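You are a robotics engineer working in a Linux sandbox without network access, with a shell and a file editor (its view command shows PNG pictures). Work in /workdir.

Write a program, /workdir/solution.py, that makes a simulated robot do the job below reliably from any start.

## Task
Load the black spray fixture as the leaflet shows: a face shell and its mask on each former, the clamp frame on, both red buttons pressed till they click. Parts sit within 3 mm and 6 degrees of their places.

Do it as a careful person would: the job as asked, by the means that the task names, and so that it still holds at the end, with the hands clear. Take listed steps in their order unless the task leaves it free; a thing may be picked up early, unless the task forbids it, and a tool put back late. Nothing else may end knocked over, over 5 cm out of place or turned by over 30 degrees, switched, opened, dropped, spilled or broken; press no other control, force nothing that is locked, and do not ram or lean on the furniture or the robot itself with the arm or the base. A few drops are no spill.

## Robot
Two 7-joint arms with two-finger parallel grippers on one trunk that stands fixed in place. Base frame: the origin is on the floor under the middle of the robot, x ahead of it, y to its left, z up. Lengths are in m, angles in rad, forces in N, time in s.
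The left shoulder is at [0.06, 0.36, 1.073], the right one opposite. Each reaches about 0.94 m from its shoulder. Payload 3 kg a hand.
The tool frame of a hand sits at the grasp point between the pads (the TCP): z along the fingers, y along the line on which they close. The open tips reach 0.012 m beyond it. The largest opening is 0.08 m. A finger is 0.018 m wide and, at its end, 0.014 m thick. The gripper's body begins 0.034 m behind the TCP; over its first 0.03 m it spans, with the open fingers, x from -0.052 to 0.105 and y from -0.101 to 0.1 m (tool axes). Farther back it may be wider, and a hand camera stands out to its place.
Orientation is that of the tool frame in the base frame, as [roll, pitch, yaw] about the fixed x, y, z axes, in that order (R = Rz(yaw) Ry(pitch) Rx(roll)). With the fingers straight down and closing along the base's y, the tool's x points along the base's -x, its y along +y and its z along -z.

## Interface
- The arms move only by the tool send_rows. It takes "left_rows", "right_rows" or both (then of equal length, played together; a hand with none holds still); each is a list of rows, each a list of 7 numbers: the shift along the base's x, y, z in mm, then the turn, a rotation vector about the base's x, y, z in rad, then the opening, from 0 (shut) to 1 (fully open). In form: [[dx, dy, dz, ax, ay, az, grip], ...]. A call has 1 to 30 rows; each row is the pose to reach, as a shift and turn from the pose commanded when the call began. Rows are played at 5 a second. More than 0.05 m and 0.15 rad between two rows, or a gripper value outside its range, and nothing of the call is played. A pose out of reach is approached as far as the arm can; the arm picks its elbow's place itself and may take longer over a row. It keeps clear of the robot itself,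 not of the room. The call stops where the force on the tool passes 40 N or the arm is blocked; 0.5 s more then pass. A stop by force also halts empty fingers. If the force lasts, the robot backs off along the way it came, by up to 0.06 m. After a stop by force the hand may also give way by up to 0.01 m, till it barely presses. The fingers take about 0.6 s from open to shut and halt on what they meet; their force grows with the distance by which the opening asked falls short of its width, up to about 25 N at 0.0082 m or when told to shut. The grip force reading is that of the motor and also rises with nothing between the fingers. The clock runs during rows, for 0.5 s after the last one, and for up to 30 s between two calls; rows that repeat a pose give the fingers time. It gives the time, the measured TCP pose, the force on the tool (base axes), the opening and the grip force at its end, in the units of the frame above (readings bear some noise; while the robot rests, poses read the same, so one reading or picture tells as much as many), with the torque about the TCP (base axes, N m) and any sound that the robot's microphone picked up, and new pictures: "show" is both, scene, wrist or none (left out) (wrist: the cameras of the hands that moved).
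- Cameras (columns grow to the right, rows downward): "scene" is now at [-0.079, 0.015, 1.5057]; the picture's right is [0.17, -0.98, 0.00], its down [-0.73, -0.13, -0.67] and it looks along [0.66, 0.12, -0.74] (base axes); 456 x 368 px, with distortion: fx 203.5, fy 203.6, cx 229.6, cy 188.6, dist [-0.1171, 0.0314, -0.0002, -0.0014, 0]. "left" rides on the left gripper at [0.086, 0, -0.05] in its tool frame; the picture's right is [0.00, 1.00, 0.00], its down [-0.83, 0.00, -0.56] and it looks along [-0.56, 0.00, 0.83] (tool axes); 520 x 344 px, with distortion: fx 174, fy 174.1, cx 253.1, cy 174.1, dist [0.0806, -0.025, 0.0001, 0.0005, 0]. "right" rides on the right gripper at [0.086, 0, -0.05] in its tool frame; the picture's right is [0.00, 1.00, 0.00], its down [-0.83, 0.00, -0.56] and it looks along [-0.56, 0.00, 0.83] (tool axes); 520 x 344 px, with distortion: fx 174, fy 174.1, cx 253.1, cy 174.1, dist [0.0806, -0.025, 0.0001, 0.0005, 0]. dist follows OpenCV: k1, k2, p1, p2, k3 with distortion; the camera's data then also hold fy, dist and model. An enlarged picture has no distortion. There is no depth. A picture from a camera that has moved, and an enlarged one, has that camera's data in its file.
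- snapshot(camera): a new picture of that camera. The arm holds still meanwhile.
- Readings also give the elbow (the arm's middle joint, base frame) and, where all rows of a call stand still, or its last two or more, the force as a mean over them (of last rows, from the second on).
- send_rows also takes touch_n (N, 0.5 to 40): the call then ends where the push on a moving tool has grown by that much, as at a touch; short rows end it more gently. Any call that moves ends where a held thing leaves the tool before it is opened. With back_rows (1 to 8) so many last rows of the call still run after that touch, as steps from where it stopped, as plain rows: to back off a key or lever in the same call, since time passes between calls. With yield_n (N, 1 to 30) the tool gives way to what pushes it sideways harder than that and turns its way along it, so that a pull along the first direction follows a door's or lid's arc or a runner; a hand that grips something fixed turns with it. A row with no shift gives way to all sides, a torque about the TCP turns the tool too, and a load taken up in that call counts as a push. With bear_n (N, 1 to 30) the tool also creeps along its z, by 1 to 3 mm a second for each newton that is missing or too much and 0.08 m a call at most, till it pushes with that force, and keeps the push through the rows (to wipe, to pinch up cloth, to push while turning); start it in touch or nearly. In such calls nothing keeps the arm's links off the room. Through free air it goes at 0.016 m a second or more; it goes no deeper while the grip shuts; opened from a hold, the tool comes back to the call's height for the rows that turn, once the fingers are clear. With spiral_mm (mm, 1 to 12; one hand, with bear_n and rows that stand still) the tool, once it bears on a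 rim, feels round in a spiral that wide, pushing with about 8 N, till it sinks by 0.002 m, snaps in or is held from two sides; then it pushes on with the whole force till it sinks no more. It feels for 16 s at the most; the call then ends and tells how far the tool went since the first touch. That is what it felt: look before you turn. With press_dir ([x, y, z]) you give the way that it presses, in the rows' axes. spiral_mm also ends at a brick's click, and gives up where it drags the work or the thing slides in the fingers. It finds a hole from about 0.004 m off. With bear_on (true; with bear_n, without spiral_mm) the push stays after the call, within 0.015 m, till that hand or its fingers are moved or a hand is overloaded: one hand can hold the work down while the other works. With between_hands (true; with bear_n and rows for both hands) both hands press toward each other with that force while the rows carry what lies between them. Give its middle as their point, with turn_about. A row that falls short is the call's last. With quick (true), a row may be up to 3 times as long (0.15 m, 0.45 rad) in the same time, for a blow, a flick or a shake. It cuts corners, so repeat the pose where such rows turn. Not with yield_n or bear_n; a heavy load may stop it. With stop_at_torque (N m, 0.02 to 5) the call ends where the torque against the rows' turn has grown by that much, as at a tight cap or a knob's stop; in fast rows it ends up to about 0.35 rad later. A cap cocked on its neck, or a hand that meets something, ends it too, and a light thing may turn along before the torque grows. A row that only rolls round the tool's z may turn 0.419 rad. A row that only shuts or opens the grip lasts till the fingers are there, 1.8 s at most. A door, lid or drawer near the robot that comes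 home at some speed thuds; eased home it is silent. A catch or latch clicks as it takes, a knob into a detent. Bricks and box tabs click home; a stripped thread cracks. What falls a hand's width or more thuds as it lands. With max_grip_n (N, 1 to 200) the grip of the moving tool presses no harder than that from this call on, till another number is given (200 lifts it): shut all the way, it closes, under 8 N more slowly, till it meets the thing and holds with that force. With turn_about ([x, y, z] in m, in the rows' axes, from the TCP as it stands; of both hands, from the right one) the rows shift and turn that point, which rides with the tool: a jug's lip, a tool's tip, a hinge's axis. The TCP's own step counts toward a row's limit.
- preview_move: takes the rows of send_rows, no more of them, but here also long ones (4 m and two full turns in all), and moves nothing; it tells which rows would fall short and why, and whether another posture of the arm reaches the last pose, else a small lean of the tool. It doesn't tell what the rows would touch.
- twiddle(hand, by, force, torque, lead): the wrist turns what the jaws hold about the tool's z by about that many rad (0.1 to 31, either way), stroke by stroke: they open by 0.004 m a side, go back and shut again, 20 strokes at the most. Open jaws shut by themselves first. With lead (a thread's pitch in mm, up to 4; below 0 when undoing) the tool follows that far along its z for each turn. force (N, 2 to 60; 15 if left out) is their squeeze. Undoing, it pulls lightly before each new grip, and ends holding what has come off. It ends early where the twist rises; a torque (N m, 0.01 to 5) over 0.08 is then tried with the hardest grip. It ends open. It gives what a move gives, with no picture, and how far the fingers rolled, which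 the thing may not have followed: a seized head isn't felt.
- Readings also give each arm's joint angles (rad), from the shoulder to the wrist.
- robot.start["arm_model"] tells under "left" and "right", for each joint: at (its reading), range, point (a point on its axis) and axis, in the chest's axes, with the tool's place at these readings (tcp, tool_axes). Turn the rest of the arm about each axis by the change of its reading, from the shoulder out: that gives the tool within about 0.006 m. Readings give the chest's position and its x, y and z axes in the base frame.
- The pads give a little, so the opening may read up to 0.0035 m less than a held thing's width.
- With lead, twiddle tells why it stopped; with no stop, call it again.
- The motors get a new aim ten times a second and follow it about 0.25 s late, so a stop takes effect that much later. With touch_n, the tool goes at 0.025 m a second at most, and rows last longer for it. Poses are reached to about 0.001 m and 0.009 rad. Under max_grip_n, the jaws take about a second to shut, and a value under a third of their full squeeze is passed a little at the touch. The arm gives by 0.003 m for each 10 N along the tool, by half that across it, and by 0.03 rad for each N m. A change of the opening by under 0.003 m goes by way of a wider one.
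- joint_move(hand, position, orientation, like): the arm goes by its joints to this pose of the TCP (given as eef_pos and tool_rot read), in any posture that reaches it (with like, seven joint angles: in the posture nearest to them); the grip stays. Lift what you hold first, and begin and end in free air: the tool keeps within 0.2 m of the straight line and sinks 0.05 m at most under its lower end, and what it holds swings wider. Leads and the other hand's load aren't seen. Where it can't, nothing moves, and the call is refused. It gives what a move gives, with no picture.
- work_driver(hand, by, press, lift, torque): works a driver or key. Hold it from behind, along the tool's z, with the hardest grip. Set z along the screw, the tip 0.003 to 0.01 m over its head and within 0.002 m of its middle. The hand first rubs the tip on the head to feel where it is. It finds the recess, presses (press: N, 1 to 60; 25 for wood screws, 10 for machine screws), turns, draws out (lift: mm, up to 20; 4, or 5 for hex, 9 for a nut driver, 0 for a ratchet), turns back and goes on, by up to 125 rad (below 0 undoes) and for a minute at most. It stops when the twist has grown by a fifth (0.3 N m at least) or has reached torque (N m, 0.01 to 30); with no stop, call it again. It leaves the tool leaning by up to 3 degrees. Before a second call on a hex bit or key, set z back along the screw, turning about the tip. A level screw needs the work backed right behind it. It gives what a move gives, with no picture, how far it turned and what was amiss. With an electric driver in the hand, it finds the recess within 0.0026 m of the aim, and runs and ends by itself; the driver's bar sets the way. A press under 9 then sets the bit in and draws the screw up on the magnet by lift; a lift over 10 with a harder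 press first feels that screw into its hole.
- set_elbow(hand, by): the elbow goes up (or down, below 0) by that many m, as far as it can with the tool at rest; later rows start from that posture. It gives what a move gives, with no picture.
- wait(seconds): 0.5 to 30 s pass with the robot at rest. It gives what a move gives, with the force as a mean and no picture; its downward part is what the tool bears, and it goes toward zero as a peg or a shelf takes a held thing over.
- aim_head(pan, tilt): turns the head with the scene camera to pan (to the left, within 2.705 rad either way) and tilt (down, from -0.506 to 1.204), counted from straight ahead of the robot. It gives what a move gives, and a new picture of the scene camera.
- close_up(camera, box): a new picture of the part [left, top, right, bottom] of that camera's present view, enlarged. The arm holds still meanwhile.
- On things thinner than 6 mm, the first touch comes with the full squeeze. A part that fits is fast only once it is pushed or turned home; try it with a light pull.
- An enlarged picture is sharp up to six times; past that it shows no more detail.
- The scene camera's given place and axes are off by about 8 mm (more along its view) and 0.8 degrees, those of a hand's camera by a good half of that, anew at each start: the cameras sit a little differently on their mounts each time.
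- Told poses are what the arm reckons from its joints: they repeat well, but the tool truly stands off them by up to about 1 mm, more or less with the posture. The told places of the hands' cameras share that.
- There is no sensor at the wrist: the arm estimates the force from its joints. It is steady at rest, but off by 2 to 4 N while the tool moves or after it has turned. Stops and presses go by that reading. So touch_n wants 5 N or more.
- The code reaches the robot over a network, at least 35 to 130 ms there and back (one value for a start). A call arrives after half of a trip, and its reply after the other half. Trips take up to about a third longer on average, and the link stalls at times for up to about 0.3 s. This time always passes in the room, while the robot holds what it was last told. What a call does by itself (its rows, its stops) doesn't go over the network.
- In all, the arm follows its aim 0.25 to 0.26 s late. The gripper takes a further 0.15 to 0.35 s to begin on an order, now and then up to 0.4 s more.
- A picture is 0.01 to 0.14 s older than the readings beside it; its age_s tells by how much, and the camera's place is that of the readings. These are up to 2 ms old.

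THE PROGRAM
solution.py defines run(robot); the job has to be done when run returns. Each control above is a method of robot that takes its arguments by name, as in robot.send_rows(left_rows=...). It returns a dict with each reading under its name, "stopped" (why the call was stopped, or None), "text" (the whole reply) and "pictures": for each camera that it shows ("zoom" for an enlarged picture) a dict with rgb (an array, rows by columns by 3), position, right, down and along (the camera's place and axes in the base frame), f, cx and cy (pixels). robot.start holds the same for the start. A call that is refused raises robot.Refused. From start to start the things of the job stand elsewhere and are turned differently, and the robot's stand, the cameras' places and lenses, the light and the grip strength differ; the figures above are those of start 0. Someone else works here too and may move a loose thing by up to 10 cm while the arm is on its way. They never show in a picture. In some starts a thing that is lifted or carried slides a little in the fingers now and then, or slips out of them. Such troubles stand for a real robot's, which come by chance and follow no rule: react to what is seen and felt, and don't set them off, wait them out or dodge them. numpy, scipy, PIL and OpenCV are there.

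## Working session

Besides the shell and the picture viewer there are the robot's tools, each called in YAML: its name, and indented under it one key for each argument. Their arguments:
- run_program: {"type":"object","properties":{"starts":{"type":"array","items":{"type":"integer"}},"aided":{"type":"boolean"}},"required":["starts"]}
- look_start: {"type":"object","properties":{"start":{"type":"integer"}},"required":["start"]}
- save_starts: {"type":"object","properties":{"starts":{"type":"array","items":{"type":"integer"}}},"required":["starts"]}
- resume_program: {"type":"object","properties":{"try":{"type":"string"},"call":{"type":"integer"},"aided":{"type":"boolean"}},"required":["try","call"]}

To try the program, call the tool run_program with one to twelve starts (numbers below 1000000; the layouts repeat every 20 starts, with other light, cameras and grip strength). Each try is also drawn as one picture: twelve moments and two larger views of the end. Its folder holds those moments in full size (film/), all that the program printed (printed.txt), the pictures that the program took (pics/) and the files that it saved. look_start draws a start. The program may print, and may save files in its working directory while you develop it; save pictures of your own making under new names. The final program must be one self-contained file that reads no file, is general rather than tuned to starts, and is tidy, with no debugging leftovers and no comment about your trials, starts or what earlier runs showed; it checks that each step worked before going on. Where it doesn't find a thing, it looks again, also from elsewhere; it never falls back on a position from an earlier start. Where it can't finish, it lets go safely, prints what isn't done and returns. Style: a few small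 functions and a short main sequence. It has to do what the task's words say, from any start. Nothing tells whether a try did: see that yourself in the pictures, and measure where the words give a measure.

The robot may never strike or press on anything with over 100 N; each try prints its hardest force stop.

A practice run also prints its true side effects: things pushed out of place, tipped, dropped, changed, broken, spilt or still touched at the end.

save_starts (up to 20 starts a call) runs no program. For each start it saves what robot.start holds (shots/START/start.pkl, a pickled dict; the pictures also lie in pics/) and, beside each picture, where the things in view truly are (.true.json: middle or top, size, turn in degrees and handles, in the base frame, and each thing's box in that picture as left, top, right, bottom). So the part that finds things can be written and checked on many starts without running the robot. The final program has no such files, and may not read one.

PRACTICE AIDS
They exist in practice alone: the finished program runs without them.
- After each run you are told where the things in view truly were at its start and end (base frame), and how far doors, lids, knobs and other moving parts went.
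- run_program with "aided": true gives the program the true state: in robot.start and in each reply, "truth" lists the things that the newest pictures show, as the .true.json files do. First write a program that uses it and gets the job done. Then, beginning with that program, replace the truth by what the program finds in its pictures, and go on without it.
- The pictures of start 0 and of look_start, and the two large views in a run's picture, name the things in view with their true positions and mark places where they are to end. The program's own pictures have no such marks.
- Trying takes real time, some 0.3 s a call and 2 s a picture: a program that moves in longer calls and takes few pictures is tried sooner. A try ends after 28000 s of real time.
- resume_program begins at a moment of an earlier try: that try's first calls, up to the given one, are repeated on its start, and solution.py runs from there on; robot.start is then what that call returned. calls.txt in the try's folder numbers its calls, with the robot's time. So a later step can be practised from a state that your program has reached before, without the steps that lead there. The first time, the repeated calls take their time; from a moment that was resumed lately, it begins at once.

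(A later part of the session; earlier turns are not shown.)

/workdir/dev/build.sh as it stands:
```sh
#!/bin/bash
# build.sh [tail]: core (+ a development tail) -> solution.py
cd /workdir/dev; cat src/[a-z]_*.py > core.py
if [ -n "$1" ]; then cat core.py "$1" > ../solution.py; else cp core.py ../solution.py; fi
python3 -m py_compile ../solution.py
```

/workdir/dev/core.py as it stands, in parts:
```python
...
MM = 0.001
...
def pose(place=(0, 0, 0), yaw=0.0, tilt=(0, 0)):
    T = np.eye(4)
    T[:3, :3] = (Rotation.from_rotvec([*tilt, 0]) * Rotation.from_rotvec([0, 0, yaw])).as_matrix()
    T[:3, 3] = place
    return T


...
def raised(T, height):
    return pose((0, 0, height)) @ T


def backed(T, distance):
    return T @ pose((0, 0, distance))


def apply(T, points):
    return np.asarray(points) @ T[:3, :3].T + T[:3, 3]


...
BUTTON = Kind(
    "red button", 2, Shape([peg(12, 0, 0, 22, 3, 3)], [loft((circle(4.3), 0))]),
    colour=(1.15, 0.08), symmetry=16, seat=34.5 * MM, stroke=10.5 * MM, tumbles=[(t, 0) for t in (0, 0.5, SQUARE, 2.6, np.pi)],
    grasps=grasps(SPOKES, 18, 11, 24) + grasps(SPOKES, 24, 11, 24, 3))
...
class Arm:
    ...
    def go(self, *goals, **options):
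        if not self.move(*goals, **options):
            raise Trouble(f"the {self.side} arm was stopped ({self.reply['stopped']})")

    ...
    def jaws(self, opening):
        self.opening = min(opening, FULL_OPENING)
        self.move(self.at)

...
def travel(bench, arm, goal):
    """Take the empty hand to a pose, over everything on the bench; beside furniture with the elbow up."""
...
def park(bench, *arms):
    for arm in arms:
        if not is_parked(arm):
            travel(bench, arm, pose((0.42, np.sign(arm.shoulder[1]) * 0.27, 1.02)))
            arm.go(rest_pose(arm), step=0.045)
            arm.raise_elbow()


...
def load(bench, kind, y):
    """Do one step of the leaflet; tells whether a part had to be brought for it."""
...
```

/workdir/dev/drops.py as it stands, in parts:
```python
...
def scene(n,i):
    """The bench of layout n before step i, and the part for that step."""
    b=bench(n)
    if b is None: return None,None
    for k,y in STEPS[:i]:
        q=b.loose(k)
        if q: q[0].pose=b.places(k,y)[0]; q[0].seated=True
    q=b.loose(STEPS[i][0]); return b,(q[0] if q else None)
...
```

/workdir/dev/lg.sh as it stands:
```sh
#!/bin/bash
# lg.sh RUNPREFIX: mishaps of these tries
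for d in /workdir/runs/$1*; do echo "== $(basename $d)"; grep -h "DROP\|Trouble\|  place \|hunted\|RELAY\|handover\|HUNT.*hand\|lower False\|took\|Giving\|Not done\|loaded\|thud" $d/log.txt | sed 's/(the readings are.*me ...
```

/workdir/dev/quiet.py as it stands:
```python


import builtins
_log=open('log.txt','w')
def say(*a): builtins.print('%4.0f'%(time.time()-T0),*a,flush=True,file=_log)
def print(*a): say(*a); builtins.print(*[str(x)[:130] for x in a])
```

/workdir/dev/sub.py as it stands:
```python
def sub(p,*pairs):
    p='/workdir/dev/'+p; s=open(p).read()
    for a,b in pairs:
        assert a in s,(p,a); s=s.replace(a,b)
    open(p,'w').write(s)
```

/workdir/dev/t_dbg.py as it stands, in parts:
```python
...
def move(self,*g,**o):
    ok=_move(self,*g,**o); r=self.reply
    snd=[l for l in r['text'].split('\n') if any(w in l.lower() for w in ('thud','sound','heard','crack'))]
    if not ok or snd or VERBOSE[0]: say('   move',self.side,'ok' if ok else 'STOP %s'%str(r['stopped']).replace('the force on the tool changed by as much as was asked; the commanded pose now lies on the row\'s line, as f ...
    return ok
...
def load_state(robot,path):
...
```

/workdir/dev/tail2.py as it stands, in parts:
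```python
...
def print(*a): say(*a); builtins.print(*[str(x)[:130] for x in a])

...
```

```bash
cd /workdir/dev; ls hc | wc -l; ./lg.sh 033 30 | grep -v "choose took\|loaded" | head -50; grep -n "STOP" ../runs/033_start414/log.txt | cut -c1-260; echo; grep -A12 "LOAD 1[01] red" ../runs/033_start417/log.txt | cut -c1-200;  grep "snap\|pop" ../runs/033_start417/log.txt ../runs/033_start404/log.txt| cut -c1-260
```

```text
25
== 033_start328
 797 RELAY
== 033_start400
 775 RELAY
== 033_start401
 945 RELAY
 959 Trouble: a red button is not where it was
 997 [74, 75]   place  (0.7310 -0.1872 0.7510 y-110 t0.1) 0.93 0.89 middle [ 730.98 -187.19  761.97] 7 s
 997 RELAY
== 033_start402
 877   lower False [-0.3 0.1 23.4|0.2 0.2 -0.1] F [-0.4  0.9  0.5]
== 033_start404
== 033_start409
== 033_start414
 397 Trouble: the left arm was stopped ( 22 (left hand): the held thing left the tool)
 582 [42, 43]   place  (0.4642 0.0236 0.7828 y52 t161.8) 0.96 0.95 middle [464.56  21.16 774.58] 22 s
 583 RELAY
 660 [46, 47]   handover fit [-0.9 -1.7 -0.5|-0.9 -0.8 1.6] 0.69 [0.76, 0.66]
== 033_start415
 386 Trouble: a face shell is not where it was
 469 [42, 43]   place  (0.5623 -0.2005 0.7559 y-12 t4.9) 0.94 0.78 middle [ 561.99 -199.93  764.44] 26 s
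1014 RELAY
== 033_start417
== 033_start418
== 033_start419
== 033_start448
 457 Trouble: the right arm was stopped ( 11 (right hand): the held thing left the tool)
 637 [47, 48]   place  (0.6021 -0.1331 0.7607 y15 t17.8) 0.91 0.84 middle [ 600.89 -135.97  768.73] 21 s
 924 RELAY
32: 349    move left STOP stopped in row 3 (left hand): touch miss [0.0 -0.0 2.0|0.0 0.3 -0.2] F [-1.3 -0.7  0.7] w42.2 
41: 397    move left STOP stopped in row 22 (left hand): the held thing left the tool; the commanded pose is now the measured one miss [-0.5 0.2 18.2|0.1 0.3 -0.0] F [-0.6  0.5  0.5] w0.0 
66: 713    move left STOP stopped in row 11 (left hand): touch miss [0.3 0.0 5.0|-0.1 -0.0 0.3] F [-0.5 -0.7  0.2] w42.2 
93: 881    move left STOP stopped in row 9 (left hand): touch miss [0.1 0.4 1.4|-0.0 -0.2 -0.0] F [-0.6  0.1 -1. ] w67.7 
149:1234    move left STOP stopped in row 8 (left hand): the force on the tool passed its limit at 40 N (the readings are from after the stop); the commanded pose is now the measured one miss [-0.2 -0.6 12.5|0.1 0.0 0.1] F [-1.   0.3 -0.1] w5.9 ['heard: snap']
164:1280    move right STOP stopped in row 11 (right hand): touch miss [0.1 -0.2 12.5|-0.3 -0.0 0.0] F [-0.4  0.1  1.5] w0.0 ['heard: snap']

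 930 LOAD 10 red button 152 clock 436.8
 939 [65] spot red button (0.6282 -0.0857 0.7500 y-1 t0.0) d[0.8 -0.7 0.0|-0.0 -0.1 -0.2] m0.86
 946 [66] spot red button (0.6275 -0.0858 0.7500 y-2 t0.0) d[-0.6 -0.1 -0.1|-0.0 0.1 -1.2] m0.83
 947 grip red button left grasp [0.0 0.0 18.0|-0.0 -0.0 -90.0] at (0.6275 -0.0858 0.7500 y-2 t0.0)
 952   width 23.4 clock 452.1
 967 [67]   meas shift [-0.9 0.2 0.1|0.0 0.2 -0.0] part-goal [0.5 0.9 17.8|0.3 -0.3 -0.0] m 0.65/0.69
 969   before lower [-0.5 -0.6 13.1|0.2 0.2 0.0]
 973   lower True [-0.1 -0.2 0.0|-0.3 0.2 0.0] F [ 0.4 -0.4  3.6]
 975    move left ok miss [0.2 0.2 -1.0|0.0 0.5 0.0] F [ 0.8  0.8 -0.2] w31.4 ['heard: snap']
 978 [68] spot red button (0.5898 0.2521 0.7966 y90 t0.0) d[-0.2 0.0 0.1|0.0 -0.0 0.1] m0.90
 979    move left ok miss [0.0 0.0 -0.2|0.0 0.0 0.0] F [0.5 0.1 0.2] w0.0 
 981    move left ok miss [0.4 -0.3 -0.3|0.3 0.1 0.1] F [-0.4  0.3  0.1] w0.0 
 982    move left ok miss [0.2 0.7 -0.4|-0.2 -0.5 0.1] F [ 0.6 -0.3  0.4] w0.0 
--
1002 LOAD 11 red button -152 clock 478.8
1007 [70] spot red button (0.6327 -0.2025 0.7500 y-1 t0.1) d[0.7 0.1 0.0|-0.1 -0.0 -0.9] m0.96
1012 [71] spot red button (0.6330 -0.2023 0.7500 y-2 t0.0) d[0.3 0.2 -0.0|0.0 0.0 -0.7] m0.91
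1012 grip red button right grasp [0.0 0.0 18.0|0.0 0.0 0.0] at (0.6330 -0.2023 0.7500 y-2 t0.0)
1017   width 23.2 clock 491.8
1027 [72]   meas shift [-1.3 -0.2 0.4|0.0 0.2 -0.0] part-goal [-1.5 0.3 17.6|0.5 0.0 -0.4] m 0.68/0.55
1030   before lower [-0.4 -0.3 13.0|-0.1 -0.1 0.1]
1035   lower True [0.2 0.1 0.4|-0.1 0.0 -0.4] F [-1.7 -1.   3.4]
1040 [73] spot red button (0.5903 -0.0504 0.7965 y0 t0.0) d[0.6 1.3 0.0|0.0 0.0 0.1] m0.93
1042    move right ok miss [-0.0 0.1 0.2|-0.0 0.0 -0.0] F [-0.2 -0.1 -0.5] w0.0 
1043    move right ok miss [0.8 0.1 -0.1|-0.1 0.0 -0.0] F [0.6 1.4 0.8] w0.0 
1044    move right ok miss [-0.3 0.0 -0.3|-0.1 0.0 -0.0] F [-0.7  0.5 -0.3] w0.0 
1047    move right STOP stopped in row 11 (right hand): touch miss [-0.4 0.1 14.0|-0.1 0.0 -0.0] F [ 1.3 -2.  -0.6] w0.0 ['heard: snap']
../runs/033_start417/log.txt: 975    move left ok miss [0.2 0.2 -1.0|0.0 0.5 0.0] F [ 0.8  0.8 -0.2] w31.4 ['heard: snap']
../runs/033_start417/log.txt:1047    move right STOP stopped in row 11 (right hand): touch miss [-0.4 0.1 14.0|-0.1 0.0 -0.0] F [ 1.3 -2.  -0.6] w0.0 ['heard: snap']
../runs/033_start404/log.txt: 953    move left ok miss [0.5 0.1 0.0|-0.2 0.1 -0.5] F [-1.6 -0.7  2.2] w22.8 ['heard: snap']
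../runs/033_start404/log.txt:1023    move right STOP stopped in row 10 (right hand): touch miss [-0.2 -0.5 13.2|0.1 -0.1 0.0] F [0.4 0.3 1.1] w0.0 ['heard: snap']
```

```bash
cd /workdir/dev; for s in 417 404 409 419; do echo "== $s"; sed -n '/LOAD 1[01] red/,$p' ../runs/033_start$s/log.txt | grep "LOAD\|lower True\|STOP\|snap\|pop\|spot red" | cut -c1-150 | grep -v " 0.7[45][0-9][0-9] y"; done; ls ../runs/033_start417; grep -n "send_rows" ../runs/033_start417/calls.txt | tail -22 | cut -c1-200
```

```text
== 417
 930 LOAD 10 red button 152 clock 436.8
 973   lower True [-0.1 -0.2 0.0|-0.3 0.2 0.0] F [ 0.4 -0.4  3.6]
 975    move left ok miss [0.2 0.2 -1.0|0.0 0.5 0.0] F [ 0.8  0.8 -0.2] w31.4 ['heard: snap']
 978 [68] spot red button (0.5898 0.2521 0.7966 y90 t0.0) d[-0.2 0.0 0.1|0.0 -0.0 0.1] m0.90
 986    move left STOP stopped in row 12 (left hand): touch miss [0.2 0.1 13.6|-0.2 -0.0 -0.0] F [0.4 0.1 0.4] w0.0 
1002 LOAD 11 red button -152 clock 478.8
1035   lower True [0.2 0.1 0.4|-0.1 0.0 -0.4] F [-1.7 -1.   3.4]
1040 [73] spot red button (0.5903 -0.0504 0.7965 y0 t0.0) d[0.6 1.3 0.0|0.0 0.0 0.1] m0.93
1047    move right STOP stopped in row 11 (right hand): touch miss [-0.4 0.1 14.0|-0.1 0.0 -0.0] F [ 1.3 -2.  -0.6] w0.0 ['heard: snap']
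== 404
 898 LOAD 10 red button 152 clock 440.4
 953    move left ok miss [0.5 0.1 0.0|-0.2 0.1 -0.5] F [-1.6 -0.7  2.2] w22.8 ['heard: snap']
 953   lower True [0.4 0.2 -1.5|-0.2 0.0 -0.5] F [-1.6 -0.7  2.2]
 957 [69] spot red button (0.5892 0.2524 0.7962 y-22 t0.0) d[-0.1 -0.5 -0.1|0.0 0.0 0.5] m0.90
 964    move left STOP stopped in row 12 (left hand): touch miss [-0.4 -0.2 12.9|0.2 0.1 0.0] F [-0.4  0.   1.9] w0.0 
 977 LOAD 11 red button -152 clock 495.2
1013   lower True [-0.1 0.1 0.3|-0.4 -0.0 -0.1] F [-0.7 -2.2  3.7]
1017 [74] spot red button (0.5902 -0.0503 0.7963 y1 t0.1) d[-0.1 0.9 0.0|-0.0 0.0 0.5] m0.92
1023    move right STOP stopped in row 10 (right hand): touch miss [-0.2 -0.5 13.2|0.1 -0.1 0.0] F [0.4 0.3 1.1] w0.0 ['heard: snap']
== 409
 923 LOAD 10 red button 152 clock 451.5
 971   lower True [0.1 -0.4 0.1|-0.0 -0.3 0.2] F [-1.7  0.6  1.6]
 976 [66] spot red button (0.5408 0.2526 0.7972 y0 t0.0) d[0.3 0.1 0.1|0.0 0.0 -0.0] m0.91
 983    move left STOP stopped in row 10 (left hand): touch miss [0.1 -0.3 11.9|0.2 -0.0 -0.2] F [-0.9 -1.3  1.6] w0.0 ['heard: snap']
 997 LOAD 11 red button -152 clock 499.6
1031   lower True [-0.2 0.3 0.3|0.4 -0.1 -0.2] F [-2.6 -1.3  4. ]
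1036 [71] spot red button (0.5415 -0.0511 0.7971 y-0 t0.0) d[-0.0 0.5 0.1|-0.0 0.0 -0.7] m0.92
1043    move right STOP stopped in row 9 (right hand): touch miss [0.1 -0.0 12.4|-0.1 -0.1 -0.0] F [ 0.9  0.3 -0.3] w0.0 ['heard: snap']
== 419
 954 LOAD 10 red button 152 clock 434.4
 994   lower True [-0.1 0.2 -0.5|0.2 -0.0 0.0] F [-4.4  1.3  4.7]
1000 [67] spot red button (0.4911 0.2522 0.7966 y-179 t0.1) d[-1.0 0.7 0.1|-0.1 -0.0 1.2] m0.91
1007    move left STOP stopped in row 9 (left hand): touch miss [0.0 -0.6 12.7|-0.2 -0.2 0.0] F [ 0.6  0.5 -0.2] w0.0 ['heard: snap']
1020 LOAD 11 red button -152 clock 481.3
1055   lower True [-0.1 0.1 -0.1|-0.0 -0.1 0.1] F [-2.1 -1.6  5.1]
1060 [72] spot red button (0.4910 -0.0507 0.7965 y1 t0.0) d[-0.3 0.3 0.1|-0.0 0.0 1.1] m0.93
1067    move right STOP stopped in row 11 (right hand): touch miss [0.3 0.4 13.8|-0.1 0.1 -0.0] F [-0.6 -2.5 -0.5] w0.0 ['heard: snap']
calls.txt
film
film.png
first.pkl
log.txt
ov
pics
printed.txt
solution.py
state_1.pkl
state_10.pkl
state_11.pkl
state_2.pkl
state_3.pkl
state_4.pkl
state_5.pkl
state_6.pkl
state_7.pkl
state_8.pkl
state_9.pkl
state_t11.pkl
332:332 472.8 s send_rows
333:333 473.7 s send_rows
334:334 476.1 s send_rows
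335:335 477.8 s send_rows
344:344 483.8 s send_rows
346:346 487.1 s send_rows
348:348 488.4 s send_rows
349:349 490.7 s send_rows
350:350 491.8 s send_rows
351:351 496.2 s send_rows
353:353 497.4 s send_rows
354:354 499.5 s send_rows
355:355 500.7 s send_rows
356:356 502.2 s send_rows
357:357 503.8 s send_rows
359:359 505.3 s send_rows
360:360 506.4 s send_rows
361:361 507.5 s send_rows
362:362 510.4 s send_rows
363:363 511.3 s send_rows
364:364 514.3 s send_rows
365:365 516.0 s send_rows
```

View /workdir/start0/pics/000_scene.png

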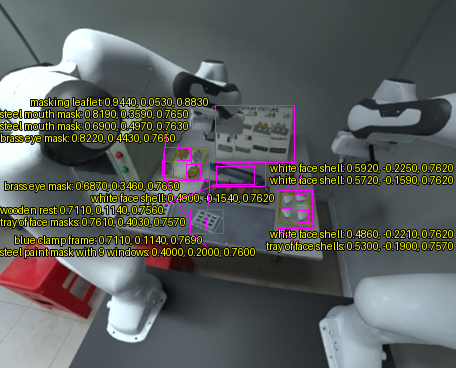

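```bash
cd /workdir/dev; cat t_res.py; tail -5 ../runs/033_start417/calls.txt; cat > t_btn.py <<'E'

def run(robot):
    b=load_state(robot,'/workdir/runs/033_start417/state_t11.pkl'); VERBOSE[0]=1
    def truth(tag):
        r=robot.snapshot(camera='scene')
        print(tag,[(t['name'][-6:],t.get('middle')) for t in r['truth'] if 'clamp b' in t['name']] if isinstance(r['truth'],list) else str(r['truth'])[:500])
    def tr(tag):
        try: truth(tag)
        except Exception as e: print('err',repr(e))
    tr('start')
    L,R=b.arms; A,B=[p for p in b.parts if p.kind is BUTTON]
    # pull B
    hand=B.pose@pose((0,0,0.018)); hand=pose(hand[:3,3])
    R.opening=0.032; travel(b,R,backed(hand,0.03)); R.go(hand,step=4*MM); R.jaws(0)
    for k in range(1,5):
        R.move(raised(hand,k*MM)); r=robot.wait(seconds=0.6); print('pull',k,np.round(r['right_ft_force'],1),np.round(r['right_eef_pos'],4))
    R.move(hand); R.jaws(0.032); R.go(backed(hand,0.04)); park(b,R); tr('after pull')
    top=pose(apply(A.pose,(0,0,34*MM))); L.jaws(0); travel(b,L,raised(top,10*MM))
    for k in (2,0,-2,-4,-6,-8,-10):
        L.move(raised(top,k*MM),step=MM); r=robot.wait(seconds=0.6); print('push',k,np.round(r['left_ft_force'],1),np.round(r['left_eef_pos'],4))
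    L.go(raised(top,0.03)); park(b,L); tr('after push')
E
cat t_dbg.py quiet.py t_btn.py > tail2.py; ./build.sh tail2.py
```

```text
def run(robot):
    b=load_state(robot,PATH)
    b.arms[0].clicks=sum(p.seated and p.kind is BUTTON for p in b.parts)
    try:
        let_go(b); review(b); work(b); let_go(b)
    except Trouble as e: print('Giving up',e)
    print('left',[k.name for k,_ in b.to_do()])
369 517.2 s close_up
370 517.3 s close_up
371 517.3 s close_up
372 517.4 s close_up
373 517.4 s close_up
```

resume_program:
  try: "033_start417"
  call: 370
  aided: true

```text
start 417: the program crashed; ended at 529 s after 6 calls; force stops 0; side effects: none; picture: runs/034_start417/film.png
truly, at the start (base frame, m): white face shell middle [0.475, -0.165, 0.762], turned -1.0 degrees; brass eye mask middle [0.623, 0.358, 0.765], turned -82.0 degrees; white face shell middle [0.458, -0.232, 0.762], turned -105.0 degrees; brass eye mask middle [0.734, 0.452, 0.765], turned -87.0 degrees; white face shell middle [0.54, -0.163, 0.762], turned -98.0 degrees; steel mouth mask middle [0.616, 0.442, 0.765], turned -88.0 degrees; white face shell middle [0.54, -0.232, 0.762], turned -70.0 degrees; steel mouth mask middle [0.741, 0.368, 0.765], turned -83.0 degrees; blue clamp frame middle [0.744, 0.088, 0.769], turned -89.0 degrees; red clamp button middle [0.632, -0.204, 0.761], turned 64.0 degrees; red clamp button middle [0.627, -0.086, 0.761], turned -44.0 degrees; red stop button of the right fume booth middle [0.508, 0.598, 0.985], slid to -0.0 (shut 0.0, open 0.004); green start button of the right fume booth middle [0.508, 0.604, 0.898], slid to -0.0 (shut 0.0, open 0.004); fan speed knob of the right fume booth middle [0.505, 0.598, 0.82], turned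 to 0.0 degrees (shut 0.0, open 120.0); tray of face shells middle [0.5, -0.198, 0.757], turned -90.0 degrees; steel paint mask with 15 windows middle [0.41, 0.45, 0.761], turned -84.0 degrees
truly, at the end (base frame, m): white face shell middle [0.589, 0.201, 0.77], turned -90.0 degrees; brass eye mask middle [0.59, 0.202, 0.777], turned -90.0 degrees; white face shell middle [0.589, 0.066, 0.77], turned -90.0 degrees; brass eye mask middle [0.59, 0.134, 0.777], turned -90.0 degrees; white face shell middle [0.589, -0.002, 0.77], turned -90.0 degrees; steel mouth mask middle [0.59, 0.066, 0.777], turned -90.0 degrees; white face shell middle [0.589, 0.134, 0.77], turned -90.0 degrees; steel mouth mask middle [0.59, -0.002, 0.777], turned -90.0 degrees; blue clamp frame middle [0.59, 0.1, 0.788], turned -90.0 degrees; red clamp button middle [0.59, -0.052, 0.808], turned 64.0 degrees; red clamp button middle [0.59, 0.252, 0.808], turned 47.0 degrees; tray of face masks middle [0.679, 0.405, 0.757], turned -85.0 degrees; steel paint mask with 9 windows middle [0.4, 0.2, 0.76], turned -104.0 degrees; wooden rest middle [0.744, 0.088, 0.756], turned -89.0 degrees; red stop button of the right fume booth middle [0.508, 0.598, 0.985], slid to -0.0 (shut 0.0, open 0.004); steel paint mask with 15 windows middle [0.41, 0.45, 0.761], turned -84.0 degrees
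truly, parts that move: red stop button of the right fume booth slides from 0 (shut) to 4 (open) mm: -0 at the start, -0 to -0 on the way, -0 at the end; green start button of the right fume booth slides from 0 (shut) to 4 (open) mm: -0 at the start, -0 to -0 on the way, -0 at the end; fan speed knob of the right fume booth turns from 0 (shut) to 120 (open) degrees: 0 at the start, 0 to 0 on the way, 0 at the end
start [('button', None), ('button', None)]
Traceback (most recent call last):
  File "solution.py", line 1425, in run
    R.opening=0.032; travel(b,R,backed(hand,0.03)); R.go(hand,step=4*MM); R.jaws(0)
                                                    ~~~~^^^^^^^^^^^^^^^^
  File "solution.py", line 558, in go
    raise Trouble(f"the {self.side} arm was stopped ({self.reply['stopped']})")
<run_path>.Trouble: the right arm was stopped (None)
```

```bash
cd /workdir/dev; cat ../runs/034_start417/log.txt | cut -c1-250; tail -8 ../runs/034_start417/calls.txt; python3 - <<'E'
import json,glob
f=sorted(glob.glob('/workdir/shots/0/pics/*scene.true.json'))[0]
d=json.load(open(f)); print(str(d)[:500])
E
```

```text
 614 start [('button', None), ('button', None)]
 621    move right ok miss [-1.2 -1.7 0.3|0.2 -0.1 0.1] F [-0.1 -1.3 -0.2] w32.1 
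 624    move right STOP None miss [-1.9 -2.5 11.5|0.2 -0.1 0.0] F [ 0.7 -0.9 -1. ] w32.1 
369 517.2 s close_up
370 517.3 s close_up
371 518.4 s wait
372 518.4 s snapshot
373 523.8 s send_rows
374 526.6 s send_rows
375 527.3 s send_rows
376 529.1 s send_rows
{'time_s': 0.0, 'things': [{'name': 'white face shell', 'centre': [0.49, -0.154, 0.762], 'size': [0.044, 0.05, 0.017], 'yaw': -82.0, 'tilt': 0, 'foot_top_z': [0.754, 0.771], 'box': [281, 208, 291, 219]}, {'name': 'brass eye mask', 'centre': [0.687, 0.346, 0.765], 'size': [0.053, 0.097, 0.022], 'yaw': -100.0, 'tilt': 0, 'foot_top_z': [0.754, 0.776], 'box': [186, 164, 200, 179]}, {'name': 'white face shell', 'centre': [0.486, -0.221, 0.762], 'size': [0.044, 0.05, 0.017], 'yaw': -109.0, 'tilt': 0, 
```

```bash
cd /workdir/dev; python3 - <<'E'
from sub import sub
sub('t_btn.py',("t.get('middle')","t['centre'],t['foot_top_z']"),
("R.go(hand,step=4*MM); R.jaws(0)","builtins.print(R.reply['text'][:1500]); ok=R.move(hand,step=4*MM); builtins.print(ok,R.reply['text'][:1500]); R.jaws(0)"))
E
cat t_dbg.py quiet.py t_btn.py > tail2.py; ./build.sh tail2.py
```

```text
(no output)
```

resume_program:
  try: "033_start417"
  call: 370
  aided: true

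```text
start 417: the program crashed; ended at 543 s after 21 calls; force stops 0; side effects: none; picture: runs/035_start417/film.png
truly, at the start (base frame, m): white face shell middle [0.475, -0.165, 0.762], turned -1.0 degrees; brass eye mask middle [0.623, 0.358, 0.765], turned -82.0 degrees; white face shell middle [0.458, -0.232, 0.762], turned -105.0 degrees; brass eye mask middle [0.734, 0.452, 0.765], turned -87.0 degrees; white face shell middle [0.54, -0.163, 0.762], turned -98.0 degrees; steel mouth mask middle [0.616, 0.442, 0.765], turned -88.0 degrees; white face shell middle [0.54, -0.232, 0.762], turned -70.0 degrees; steel mouth mask middle [0.741, 0.368, 0.765], turned -83.0 degrees; blue clamp frame middle [0.744, 0.088, 0.769], turned -89.0 degrees; red clamp button middle [0.632, -0.204, 0.761], turned 64.0 degrees; red clamp button middle [0.627, -0.086, 0.761], turned -44.0 degrees; red stop button of the right fume booth middle [0.508, 0.598, 0.985], slid to -0.0 (shut 0.0, open 0.004); green start button of the right fume booth middle [0.508, 0.604, 0.898], slid to -0.0 (shut 0.0, open 0.004); fan speed knob of the right fume booth middle [0.505, 0.598, 0.82], turned to 0.0 degrees (shut 0.0, open 120.0); tray of face shells middle [0.5, -0.198, 0.757], turned -90.0 degrees; steel paint mask with 15 windows middle [0.41, 0.45, 0.761], turned -84.0 degrees
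truly, at the end (base frame, m): white face shell middle [0.589, 0.201, 0.77], turned -90.0 degrees; brass eye mask middle [0.59, 0.202, 0.777], turned -90.0 degrees; white face shell middle [0.589, 0.066, 0.77], turned -90.0 degrees; brass eye mask middle [0.59, 0.134, 0.777], turned -90.0 degrees; white face shell middle [0.589, -0.002, 0.77], turned -90.0 degrees; steel mouth mask middle [0.59, 0.066, 0.777], turned -90.0 degrees; white face shell middle [0.589, 0.134, 0.77], turned -90.0 degrees; steel mouth mask middle [0.59, -0.002, 0.777], turned -90.0 degrees; blue clamp frame middle [0.59, 0.1, 0.788], turned -90.0 degrees; red clamp button middle [0.59, -0.052, 0.808], turned 64.0 degrees; red clamp button middle [0.59, 0.252, 0.808], turned 47.0 degrees; steel paint mask with 9 windows middle [0.4, 0.2, 0.76], turned -104.0 degrees; tray of face masks middle [0.679, 0.405, 0.757], turned -85.0 degrees; wooden rest middle [0.744, 0.088, 0.756], turned -89.0 degrees; red stop button of the right fume booth middle [0.508, 0.598, 0.985], slid to -0.0 (shut 0.0, open 0.004); steel paint mask with 15 windows middle [0.41, 0.45, 0.761], turned -84.0 degrees
truly, parts that move: red stop button of the right fume booth slides from 0 (shut) to 4 (open) mm: -0 at the start, -0 to -0 on the way, -0 at the end; green start button of the right fume booth slides from 0 (shut) to 4 (open) mm: -0 at the start, -0 to -0 on the way, -0 at the end; fan speed knob of the right fume booth turns from 0 (shut) to 120 (open) degrees: 0 at the start, 0 to 0 on the way, 0 at the end
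.0
right_joint angles: [0.745, 1.367, 0.421, 0.461, -0.422, 1.351, 0.932]
right_elbow: [0.2759, -0.1149, 1.0631]
right hand out of reach, approached as far as the arm can: row 3 (row 3: the arm is stretched; short by 0.003 m and 0.0 rad)
right joints allow a turn about the tool's z of: [1.047, -4.538]
chest position: [0.0001, -0.0002, 1.073]
chest axes: [[1.0, 0.0, 0.0], [0.0, 1.0, -0.0001], [0.0, 0.0001, 1.0]]
head pan, tilt: [0.099, 0.831]
True clock: 528.3
left_eef_pos: [0.3307, 0.4791, 1.123]
left_tool_rot: [3.142, 0.0, -3.14]
left_ft_force: [-1.0, -1.6, -1.5]
left_moment: [0.06, -0.14, 0.02]
left_gripper_width: 0.0
left_grasp_force: 14.3
left_joint angles: [-0.119, -0.883, -0.234, 2.667, -0.185, 1.347, -0.227]
left_elbow: [-0.134, 0.3561, 1.336]
right_eef_pos: [0.5882, 0.2491, 0.8224]
right_tool_rot: [-3.141, 0.002, 3.141]
right_ft_force: [0.3, -0.2, -0.7]
right_moment: [0.11, -0.08, -0.12]
right_gripper_width: 0.0321
right_grasp_force: 0.0
right_joint angles: [0.787, 1.377, 0.248, 0.482, -0.253, 1.297, 0.906]
right_elbow: [0.2751, -0.1151, 1.056]
right hand out of reach, approached as far as the arm can: row 2 (row 2: the arm is stretched; short by 0.004 m and 0.0 rad)
right joints allow a turn about the tool's z of: [1.222, -4.538]
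chest position: [0.0001, -0.0003, 1.073]
chest axes: [[1.0, 0.0, 0.0], [0.0, 1.0, 0.0], [0.0, 0.0, 1.0]]
head pan, tilt: [0.099, 0.831]
pull 1 [ 6.6 11.6 -1.9] [0.59 0.25 0.82]
pull 2 [ 7.8 15.6 -0.9] [0.59 0.25 0.82]
pull 3 [ 7.9 19.5  0.8] [0.59 0.25 0.82]
pull 4 [ 3.5 18.5  5.4] [0.59 0.25 0.82]
Traceback (most recent call last):
  File "solution.py", line 1428, in run
    R.move(hand); R.jaws(0.032); R.go(backed(hand,0.04)); park(b,R); tr('after pull')
                                                          ~~~~^^^^^
  File "solution.py", line 687, in park
    travel(bench, arm, pose((0.42, np.sign(arm.shoulder[1]) * 0.27, 1.02)))
    ~~~~~~^^^^^^^^^^^^^^^^^^^^^^^^^^^^^^^^^^^^^^^^^^^^^^^^^^^^^^^^^^^^^^^^^
  File "solution.py", line 677, in travel
    arm.go(*route(bench, arm, goal, CRUISE))
    ~~~~~~^^^^^^^^^^^^^^^^^^^^^^^^^^^^^^^^^^
  File "solution.py", line 558, in go
    raise Trouble(f"the {self.side} arm was stopped ({self.reply['stopped']})")
<run_path>.Trouble: the right arm was stopped (None)
```

```bash
cd /workdir/dev; python3 - <<'E'
from sub import sub
sub('t_btn.py',("A,B=[p for p in b.parts if p.kind is BUTTON]","B,A=sorted([p for p in b.parts if p.kind is BUTTON],key=lambda p:p.pose[1,3])"),
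("builtins.print(R.reply['text'][:1500]); ok=R.move(hand,step=4*MM); builtins.print(ok,R.reply['text'][:1500]);","R.go(hand,step=4*MM);"),
("np.round(r['right_eef_pos'],4)","r['right_eef_pos'][2]"),("np.round(r['left_eef_pos'],4)","r['left_eef_pos'][2]"),("for k in range(1,5)","for k in range(1,4)"))
E
cat t_dbg.py quiet.py t_btn.py > tail2.py; ./build.sh tail2.py
```

```text
(no output)
```

resume_program:
  try: "033_start417"
  call: 370
  aided: true

```text
start 417: the program ran to its end; ended at 574 s after 40 calls; force stops 2, the hardest at 43 N; side effects: none; picture: runs/036_start417/film.png
truly, at the start (base frame, m): white face shell middle [0.475, -0.165, 0.762], turned -1.0 degrees; brass eye mask middle [0.623, 0.358, 0.765], turned -82.0 degrees; white face shell middle [0.458, -0.232, 0.762], turned -105.0 degrees; brass eye mask middle [0.734, 0.452, 0.765], turned -87.0 degrees; white face shell middle [0.54, -0.163, 0.762], turned -98.0 degrees; steel mouth mask middle [0.616, 0.442, 0.765], turned -88.0 degrees; white face shell middle [0.54, -0.232, 0.762], turned -70.0 degrees; steel mouth mask middle [0.741, 0.368, 0.765], turned -83.0 degrees; blue clamp frame middle [0.744, 0.088, 0.769], turned -89.0 degrees; red clamp button middle [0.632, -0.204, 0.761], turned 64.0 degrees; red clamp button middle [0.627, -0.086, 0.761], turned -44.0 degrees; red stop button of the right fume booth middle [0.508, 0.598, 0.985], slid to -0.0 (shut 0.0, open 0.004); green start button of the right fume booth middle [0.508, 0.604, 0.898], slid to -0.0 (shut 0.0, open 0.004); fan speed knob of the right fume booth middle [0.505, 0.598, 0.82], turned to 0.0 degrees (shut 0.0, open 120.0); tray of face shells middle [0.5, -0.198, 0.757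], turned -90.0 degrees; steel paint mask with 15 windows middle [0.41, 0.45, 0.761], turned -84.0 degrees
truly, at the end (base frame, m): white face shell middle [0.589, 0.201, 0.77], turned -90.0 degrees; brass eye mask middle [0.59, 0.202, 0.777], turned -90.0 degrees; brass eye mask middle [0.59, 0.134, 0.777], turned -90.0 degrees; steel mouth mask middle [0.59, 0.066, 0.777], turned -90.0 degrees; white face shell middle [0.589, 0.134, 0.77], turned -90.0 degrees; steel mouth mask middle [0.59, -0.002, 0.777], turned -90.0 degrees; blue clamp frame middle [0.59, 0.1, 0.788], turned -90.0 degrees; red clamp button middle [0.59, -0.052, 0.808], turned 65.0 degrees; red clamp button middle [0.59, 0.252, 0.808], turned 47.0 degrees; red stop button of the right fume booth middle [0.508, 0.598, 0.985], slid to -0.0 (shut 0.0, open 0.004); green start button of the right fume booth middle [0.508, 0.604, 0.898], slid to -0.0 (shut 0.0, open 0.004); steel paint mask with 15 windows middle [0.41, 0.45, 0.761], turned -84.0 degrees; fan speed knob of the right fume booth middle [0.505, 0.598, 0.82], turned to 0.0 degrees (shut 0.0, open 120.0); small red tray middle [0.368, 0.71, 0.764], turned -86.0 degrees
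truly, parts that move: red stop button of the right fume booth slides from 0 (shut) to 4 (open) mm: -0 at the start, -0 to -0 on the way, -0 at the end; green start button of the right fume booth slides from 0 (shut) to 4 (open) mm: -0 at the start, -0 to -0 on the way, -0 at the end; fan speed knob of the right fume booth turns from 0 (shut) to 120 (open) degrees: 0 at the start, 0 to 0 on the way, 0 at the end
start [('button', [0.59, -0.052, 0.808], [0.797, 0.819]), ('button', [0.59, 0.252, 0.808], [0.797, 0.819])]
pull 1 [-0.2  2.1 -0.3] 0.8146
pull 2 [ 1.7  2.4 -5.6] 0.8147
pull 3 [-1.4  0.3 -2.2] 0.8193
after pull [('button', [0.59, -0.052, 0.808], [0.797, 0.819]), ('button', [0.59, 0.252, 0.808], [0.797, 0.819])]
push 2 [ 0.6  1.6 -0.5] 0.8326
push 0 [0.9 2.3 0.4] 0.8308
push -2 [-1.5  2.6  6. ] 0.8307
push -4 [-8.2  1.8 16. ] 0.8307
push -6 [-14.2   2.8  29.2] 0.8308
push -8 [ 0.2  1.8 -0.8] 0.8308
push -10 [-0.7  1.3  3.4] 0.831
after push [('button', [0.59, -0.052, 0.808], [0.797, 0.819]), ('button', [0.59, 0.252, 0.808], [0.797, 0.819])]
```

```bash
cd /workdir/dev; sed -n 140,166p ../runs/033_start414/log.txt | cut -c1-210; grep -h "snap" ../runs/03[123]*/log.txt | sed 's/stopped in row//; s/the force on the tool passed its limit at 40 N.*measured one/LIMIT/' | awk '{$1="";print}' | cut -c1-130 | sort | awk '{print}' | head -80; ls hc | wc -l
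```

```text
1198 grip red button left grasp [0.0 0.0 18.0|0.0 0.0 0.0] at (0.5565 -0.1721 0.7501 y1 t0.0)
1202   width 23.1 clock 610.5
1217 [89]   meas shift [-1.6 -0.6 0.1|-0.0 -0.1 0.0] part-goal [-0.5 0.3 17.4|-0.2 0.2 0.0] m 0.68/0.65
1218   before lower [-0.5 -0.1 12.4|-0.1 -0.3 0.2]
1223   lower True [-0.1 -0.3 -0.1|0.1 -0.2 -0.1] F [-1.2 -0.4  4.2]
1227 [90] spot red button (0.4910 0.2522 0.7967 y-2 t0.0) d[1.3 0.6 0.2|-0.0 0.0 -1.8] m0.91
1229    move left ok miss [-0.4 -0.1 0.7|-0.0 0.0 -0.0] F [-0.9 -1.1 -2.7] w0.0 
1230    move left ok miss [0.5 0.4 0.1|0.2 -0.1 0.1] F [-0.4 -1.2 -1.3] w0.0 
1231    move left ok miss [-0.3 0.0 0.1|0.2 -0.1 -0.1] F [0.1 1.2 0.8] w0.0 
1234    move left STOP stopped in row 8 (left hand): the force on the tool passed its limit at 40 N (the readings are from after the stop); the commanded pose is now the measured one miss [-0.2 -0.6 12.5|0.1 0.
1235    move left ok miss [-0.1 0.2 -0.4|0.1 0.0 0.1] F [-0.1 -0.4 -1.6] w0.0 
1245 INSPECT [91] brass 0.74 brass 0.74 steel 0.64 steel 0.66 clamp 0.81 red b 0.81
1245 LOAD 12 red button -152 clock 638.6
1250 [92] spot red button (0.6483 -0.1598 0.7500 y-1 t0.0) d[-1.1 -0.8 0.0|-0.0 -0.0 0.7] m0.95
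1254 [93] spot red button (0.6481 -0.1595 0.7499 y-1 t0.0) d[-0.1 0.3 -0.0|-0.0 0.0 0.4] m0.91
1255 grip red button right grasp [0.0 0.0 18.0|0.0 0.0 0.0] at (0.6481 -0.1595 0.7499 y-1 t0.0)
1258   width 23.1 clock 652.3
1266 [94]   meas shift [-0.7 -0.1 0.1|-0.0 0.0 0.0] part-goal [-0.6 0.2 17.9|-0.2 -0.1 0.2] m 0.71/0.50
1267   before lower [0.4 0.2 13.2|0.2 0.1 0.2]
1271   lower True [-0.0 -0.2 -0.0|0.2 0.0 0.2] F [-0.7  0.   3. ]
1274 [95] spot red button (0.4893 -0.0527 0.7965 y0 t0.0) d[0.1 -0.4 0.1|-0.0 0.0 0.4] m0.93
1275    move right ok miss [0.1 0.1 -0.0|-0.0 0.0 0.0] F [-0.9 -0.7 -1.7] w0.0 
1276    move right ok miss [-0.5 0.1 -0.2|0.2 0.0 0.0] F [ 0.1 -0.7  0.7] w0.0 
1277    move right ok miss [0.4 -0.4 0.8|-0.3 -0.0 0.0] F [-0.2  0.1 -0.6] w0.0 
1280    move right STOP stopped in row 11 (right hand): touch miss [0.1 -0.2 12.5|-0.3 -0.0 0.0] F [-0.4  0.1  1.5] w0.0 ['heard: snap']
1281    move right ok miss [-0.2 -0.7 -0.1|0.3 0.0 0.0] F [-0.3 -0.4 -2.1] w0.0 
1289 INSPECT [96] brass 0.75 brass 0.75 steel 0.66 steel 0.70 clamp 0.84 red b 0.79 red b 0.86
 move left STOP 10 (left hand): touch miss [-0.0 0.0 12.6|-0.0 0.1 -0.1] F [ 0.4 0.1 -0.3] w0.0 ['heard: snap']
 move left STOP 10 (left hand): touch miss [-0.2 -0.1 11.5|0.1 -0.1 0.0] F [1. 0.4 0.2] w0.0 ['heard: snap']
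 move left STOP 10 (left hand): touch miss [-0.4 -0.3 11.7|-0.0 -0.1 -0.0] F [ 0.5 -1.9 -0.9] w0.0 ['heard: snap']
 move left STOP 10 (left hand): touch miss [0.1 -0.3 11.9|0.2 -0.0 -0.2] F [-0.9 -1.3 1.6] w0.0 ['heard: snap']
 move left STOP 11 (left hand): touch miss [-0.0 -0.2 12.3|-0.1 0.3 0.0] F [-0.8 0.1 1.5] w0.0 ['heard: snap']
 move left STOP 11 (left hand): touch miss [-0.0 -0.3 14.1|0.0 -0.0 -0.0] F [0.5 0.9 0.5] w0.0 ['heard: snap']
 move left STOP 11 (left hand): touch miss [-0.1 0.2 13.2|0.0 0.2 0.2] F [-0.4 1.2 0.4] w0.0 ['heard: snap']
 move left STOP 11 (left hand): touch miss [0.1 -0.1 12.2|-0.0 0.2 0.0] F [-0.4 -2.1 1.7] w0.0 ['heard: snap']
 move left STOP 12 (left hand): touch miss [0.0 -0.2 11.8|-0.0 0.2 0.0] F [0.9 0.7 0.6] w0.0 ['heard: snap']
 move left STOP 13 (left hand): touch miss [-0.2 -0.8 11.8|0.3 0.1 0.0] F [-0.1 -1.7 -0.6] w0.0 ['heard: snap']
 move left STOP 13 (left hand): touch miss [0.1 -0.7 11.0|-0.0 0.1 0.1] F [-1. 0.4 -0.3] w0.0 ['heard: snap']
 move left STOP 13 (left hand): touch miss [0.2 -0.2 12.6|0.1 -0.0 -0.1] F [-1.6 0.7 0. ] w0.0 ['heard: snap']
 move left STOP 8 (left hand): LIMIT miss [-0.2 -0.6 12.5|0.1 0.0 0.1] F [-1. 0.3 -0.1] w5.9 ['heard: snap']
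 move left STOP 8 (left hand): touch miss [-0.2 0.1 13.0|0.1 0.0 0.1] F [-0.4 -1.5 0.6] w0.0 ['heard: snap']
 move left STOP 9 (left hand): touch miss [-0.0 -0.2 11.6|-0.1 -0.2 -0.0] F [1.4 0.2 0.2] w0.0 ['heard: snap']
 move left STOP 9 (left hand): touch miss [-0.1 -0.2 12.1|-0.2 -0.1 -0.0] F [ 0.1 2.4 -1.3] w0.0 ['heard: snap']
 move left STOP 9 (left hand): touch miss [-0.4 0.8 14.3|0.0 -0.2 0.1] F [-1. -0.5 -0.6] w0.0 ['heard: snap']
 move left STOP 9 (left hand): touch miss [0.0 -0.6 12.7|-0.2 -0.2 0.0] F [ 0.6 0.5 -0.2] w0.0 ['heard: snap']
 move left ok miss [-0.1 0.1 -1.7|0.0 0.0 -0.0] F [-1. -1.4 -0.3] w31.2 ['heard: snap']
 move left ok miss [-0.1 0.3 -0.8|-0.1 0.5 0.1] F [-0.5 0.1 0.9] w31.0 ['heard: snap']
 move left ok miss [0.1 0.1 -0.9|-0.1 0.5 -0.0] F [ 1. -0.4 -0.5] w30.8 ['heard: snap']
 move left ok miss [0.2 -0.5 -0.9|0.0 0.0 0.0] F [ 0. -0.5 -0.6] w31.1 ['heard: snap']
 move left ok miss [0.2 0.2 -1.0|0.0 0.5 0.0] F [ 0.8 0.8 -0.2] w31.4 ['heard: snap']
 move left ok miss [0.5 0.1 0.0|-0.2 0.1 -0.5] F [-1.6 -0.7 2.2] w22.8 ['heard: snap']
 move right STOP 10 (right hand): touch miss [-0.2 -0.0 12.7|0.0 0.1 -0.0] F [ 0. -0.1 -0.3] w0.0 ['heard: snap']
 move right STOP 10 (right hand): touch miss [-0.2 -0.5 13.2|0.1 -0.1 0.0] F [0.4 0.3 1.1] w0.0 ['heard: snap']
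 move right STOP 10 (right hand): touch miss [-0.3 -0.4 12.0|0.1 0.2 -0.1] F [ 0.8 -0.5 0.5] w0.0 ['heard: snap']
 move right STOP 10 (right hand): touch miss [0.1 0.3 12.5|-0.1 -0.1 0.0] F [ 0.3 -0.5 0. ] w0.0 ['heard: snap']
 move right STOP 10 (right hand): touch miss [0.2 -0.0 12.3|0.0 0.1 -0.0] F [ 0.8 -1.5 -0.4] w0.0 ['heard: snap']
 move right STOP 10 (right hand): touch miss [0.2 0.0 12.2|0.0 -0.2 0.1] F [ 2. -0.2 1.1] w0.0 ['heard: snap']
 move right STOP 10 (right hand): touch miss [0.3 0.0 12.4|0.2 0.1 -0.0] F [-0.3 -0.2 0.9] w0.0 ['heard: snap']
 move right STOP 10 (right hand): touch miss [0.4 0.4 13.2|0.3 0.1 -0.0] F [ 0.4 -0.2 0. ] w0.0 ['heard: snap']
 move right STOP 10 (right hand): touch miss [0.5 0.3 12.2|0.1 -0.0 -0.0] F [ 1.2 0.1 -1.6] w0.0 ['heard: snap']
 move right STOP 10 (right hand): touch miss [0.6 -0.1 12.4|-0.1 0.2 0.0] F [ 0.7 0. -0.7] w0.0 ['heard: snap']
 move right STOP 11 (right hand): touch miss [-0.0 -0.1 12.2|-0.2 0.2 0.0] F [-0.2 0.7 -0.7] w0.0 ['heard: snap']
 move right STOP 11 (right hand): touch miss [-0.2 0.2 13.6|0.1 -0.0 -0.1] F [-3.1 -0.5 0.6] w0.0 ['heard: snap']
 move right STOP 11 (right hand): touch miss [-0.4 0.1 14.0|-0.1 0.0 -0.0] F [ 1.3 -2. -0.6] w0.0 ['heard: snap']
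 move right STOP 11 (right hand): touch miss [-0.7 0.3 12.9|-0.3 -0.0 0.0] F [0.3 1.8 0.7] w0.0 ['heard: snap']
 move right STOP 11 (right hand): touch miss [0.1 -0.2 12.5|-0.3 -0.0 0.0] F [-0.4 0.1 1.5] w0.0 ['heard: snap']
 move right STOP 11 (right hand): touch miss [0.2 0.0 13.6|0.3 0.1 -0.0] F [ 0.4 -0.1 -0.5] w0.0 ['heard: snap']
 move right STOP 11 (right hand): touch miss [0.2 0.4 12.5|-0.0 0.0 -0.0] F [ 0.3 -0.6 -0.6] w0.0 ['heard: snap']
 move right STOP 11 (right hand): touch miss [0.3 0.4 13.8|-0.1 0.1 -0.0] F [-0.6 -2.5 -0.5] w0.0 ['heard: snap']
 move right STOP 11 (right hand): touch miss [0.8 0.4 11.9|-0.0 0.1 -0.0] F [ 0.1 0.9 -0.7] w0.0 ['heard: snap']
 move right STOP 12 (right hand): touch miss [-0.1 0.2 12.5|-0.4 -0.1 0.1] F [ 0. -1.3 0.5] w0.0 ['heard: snap']
 move right STOP 12 (right hand): touch miss [0.1 0.1 13.1|0.0 -0.0 -0.1] F [ 1.4 1. -1.9] w0.0 ['heard: snap']
 move right STOP 12 (right hand): touch miss [0.2 0.4 12.6|0.1 0.1 -0.0] F [-0.1 -0.9 0.4] w0.0 ['heard: snap']
 move right STOP 12 (right hand): touch miss [0.7 0.5 13.6|-0.0 0.2 -0.0] F [0.5 0. 0.6] w0.0 ['heard: snap']
 move right STOP 13 (right hand): touch miss [-0.1 -0.1 12.4|0.2 0.1 -0.0] F [ 0.9 -1.3 -0.6] w0.0 ['heard: snap']
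 move right STOP 13 (right hand): touch miss [0.1 0.1 11.9|-0.2 -0.2 -0.0] F [ 0. -2.8 1.7] w0.0 ['heard: snap']
 move right STOP 13 (right hand): touch miss [0.3 0.7 13.5|-0.0 -0.0 0.0] F [-2.2 -0.2 1.7] w0.0 ['heard: snap']
 move right STOP 13 (right hand): touch miss [0.4 0.9 11.9|-0.3 -0.0 0.1] F [ 0.3 -0.2 0.2] w0.0 ['heard: snap']
 move right STOP 14 (right hand): touch miss [0.0 0.2 12.4|-0.0 0.0 -0.0] F [ 0.4 -0.9 0.3] w0.0 ['heard: snap']
 move right STOP 9 (right hand): touch miss [-0.1 0.6 12.8|-0.3 -0.0 0.0] F [0.4 2.4 0.9] w0.0 ['heard: snap']
 move right STOP 9 (right hand): touch miss [-0.3 -0.0 12.9|0.0 0.1 0.1] F [ 0. -0.3 0.9] w0.0 ['heard: snap']
 move right STOP 9 (right hand): touch miss [0.0 -0.5 13.2|-0.3 -0.0 0.0] F [0.2 0.9 1. ] w0.0 ['heard: snap']
 move right STOP 9 (right hand): touch miss [0.1 -0.0 12.4|-0.1 -0.1 -0.0] F [ 0.9 0.3 -0.3] w0.0 ['heard: snap']
 move right ok miss [-0.0 0.1 -1.6|-0.1 0.0 0.0] F [-0.8 -0.2 -0.4] w30.9 ['heard: snap']
 move right ok miss [-0.1 -0.0 -1.9|0.0 -0.0 0.0] F [1.8 0.2 0.6] w31.0 ['heard: snap']
 move right ok miss [-0.2 -1.1 -2.3|0.0 0.0 0.0] F [ 1.7 1. -1. ] w31.2 ['heard: snap']
 move right ok miss [0.1 0.1 -1.4|0.0 0.0 0.2] F [ 0.4 0.9 -0.7] w30.8 ['heard: snap']
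 move right ok miss [0.4 -0.1 -1.8|-0.0 0.1 0.0] F [ 0.4 0.6 -0.7] w31.0 ['heard: snap']
 move right ok miss [0.6 0.2 -1.4|0.1 -0.4 0.0] F [ 2.1 -0.7 0.3] w31.1 ['heard: snap']
47
```

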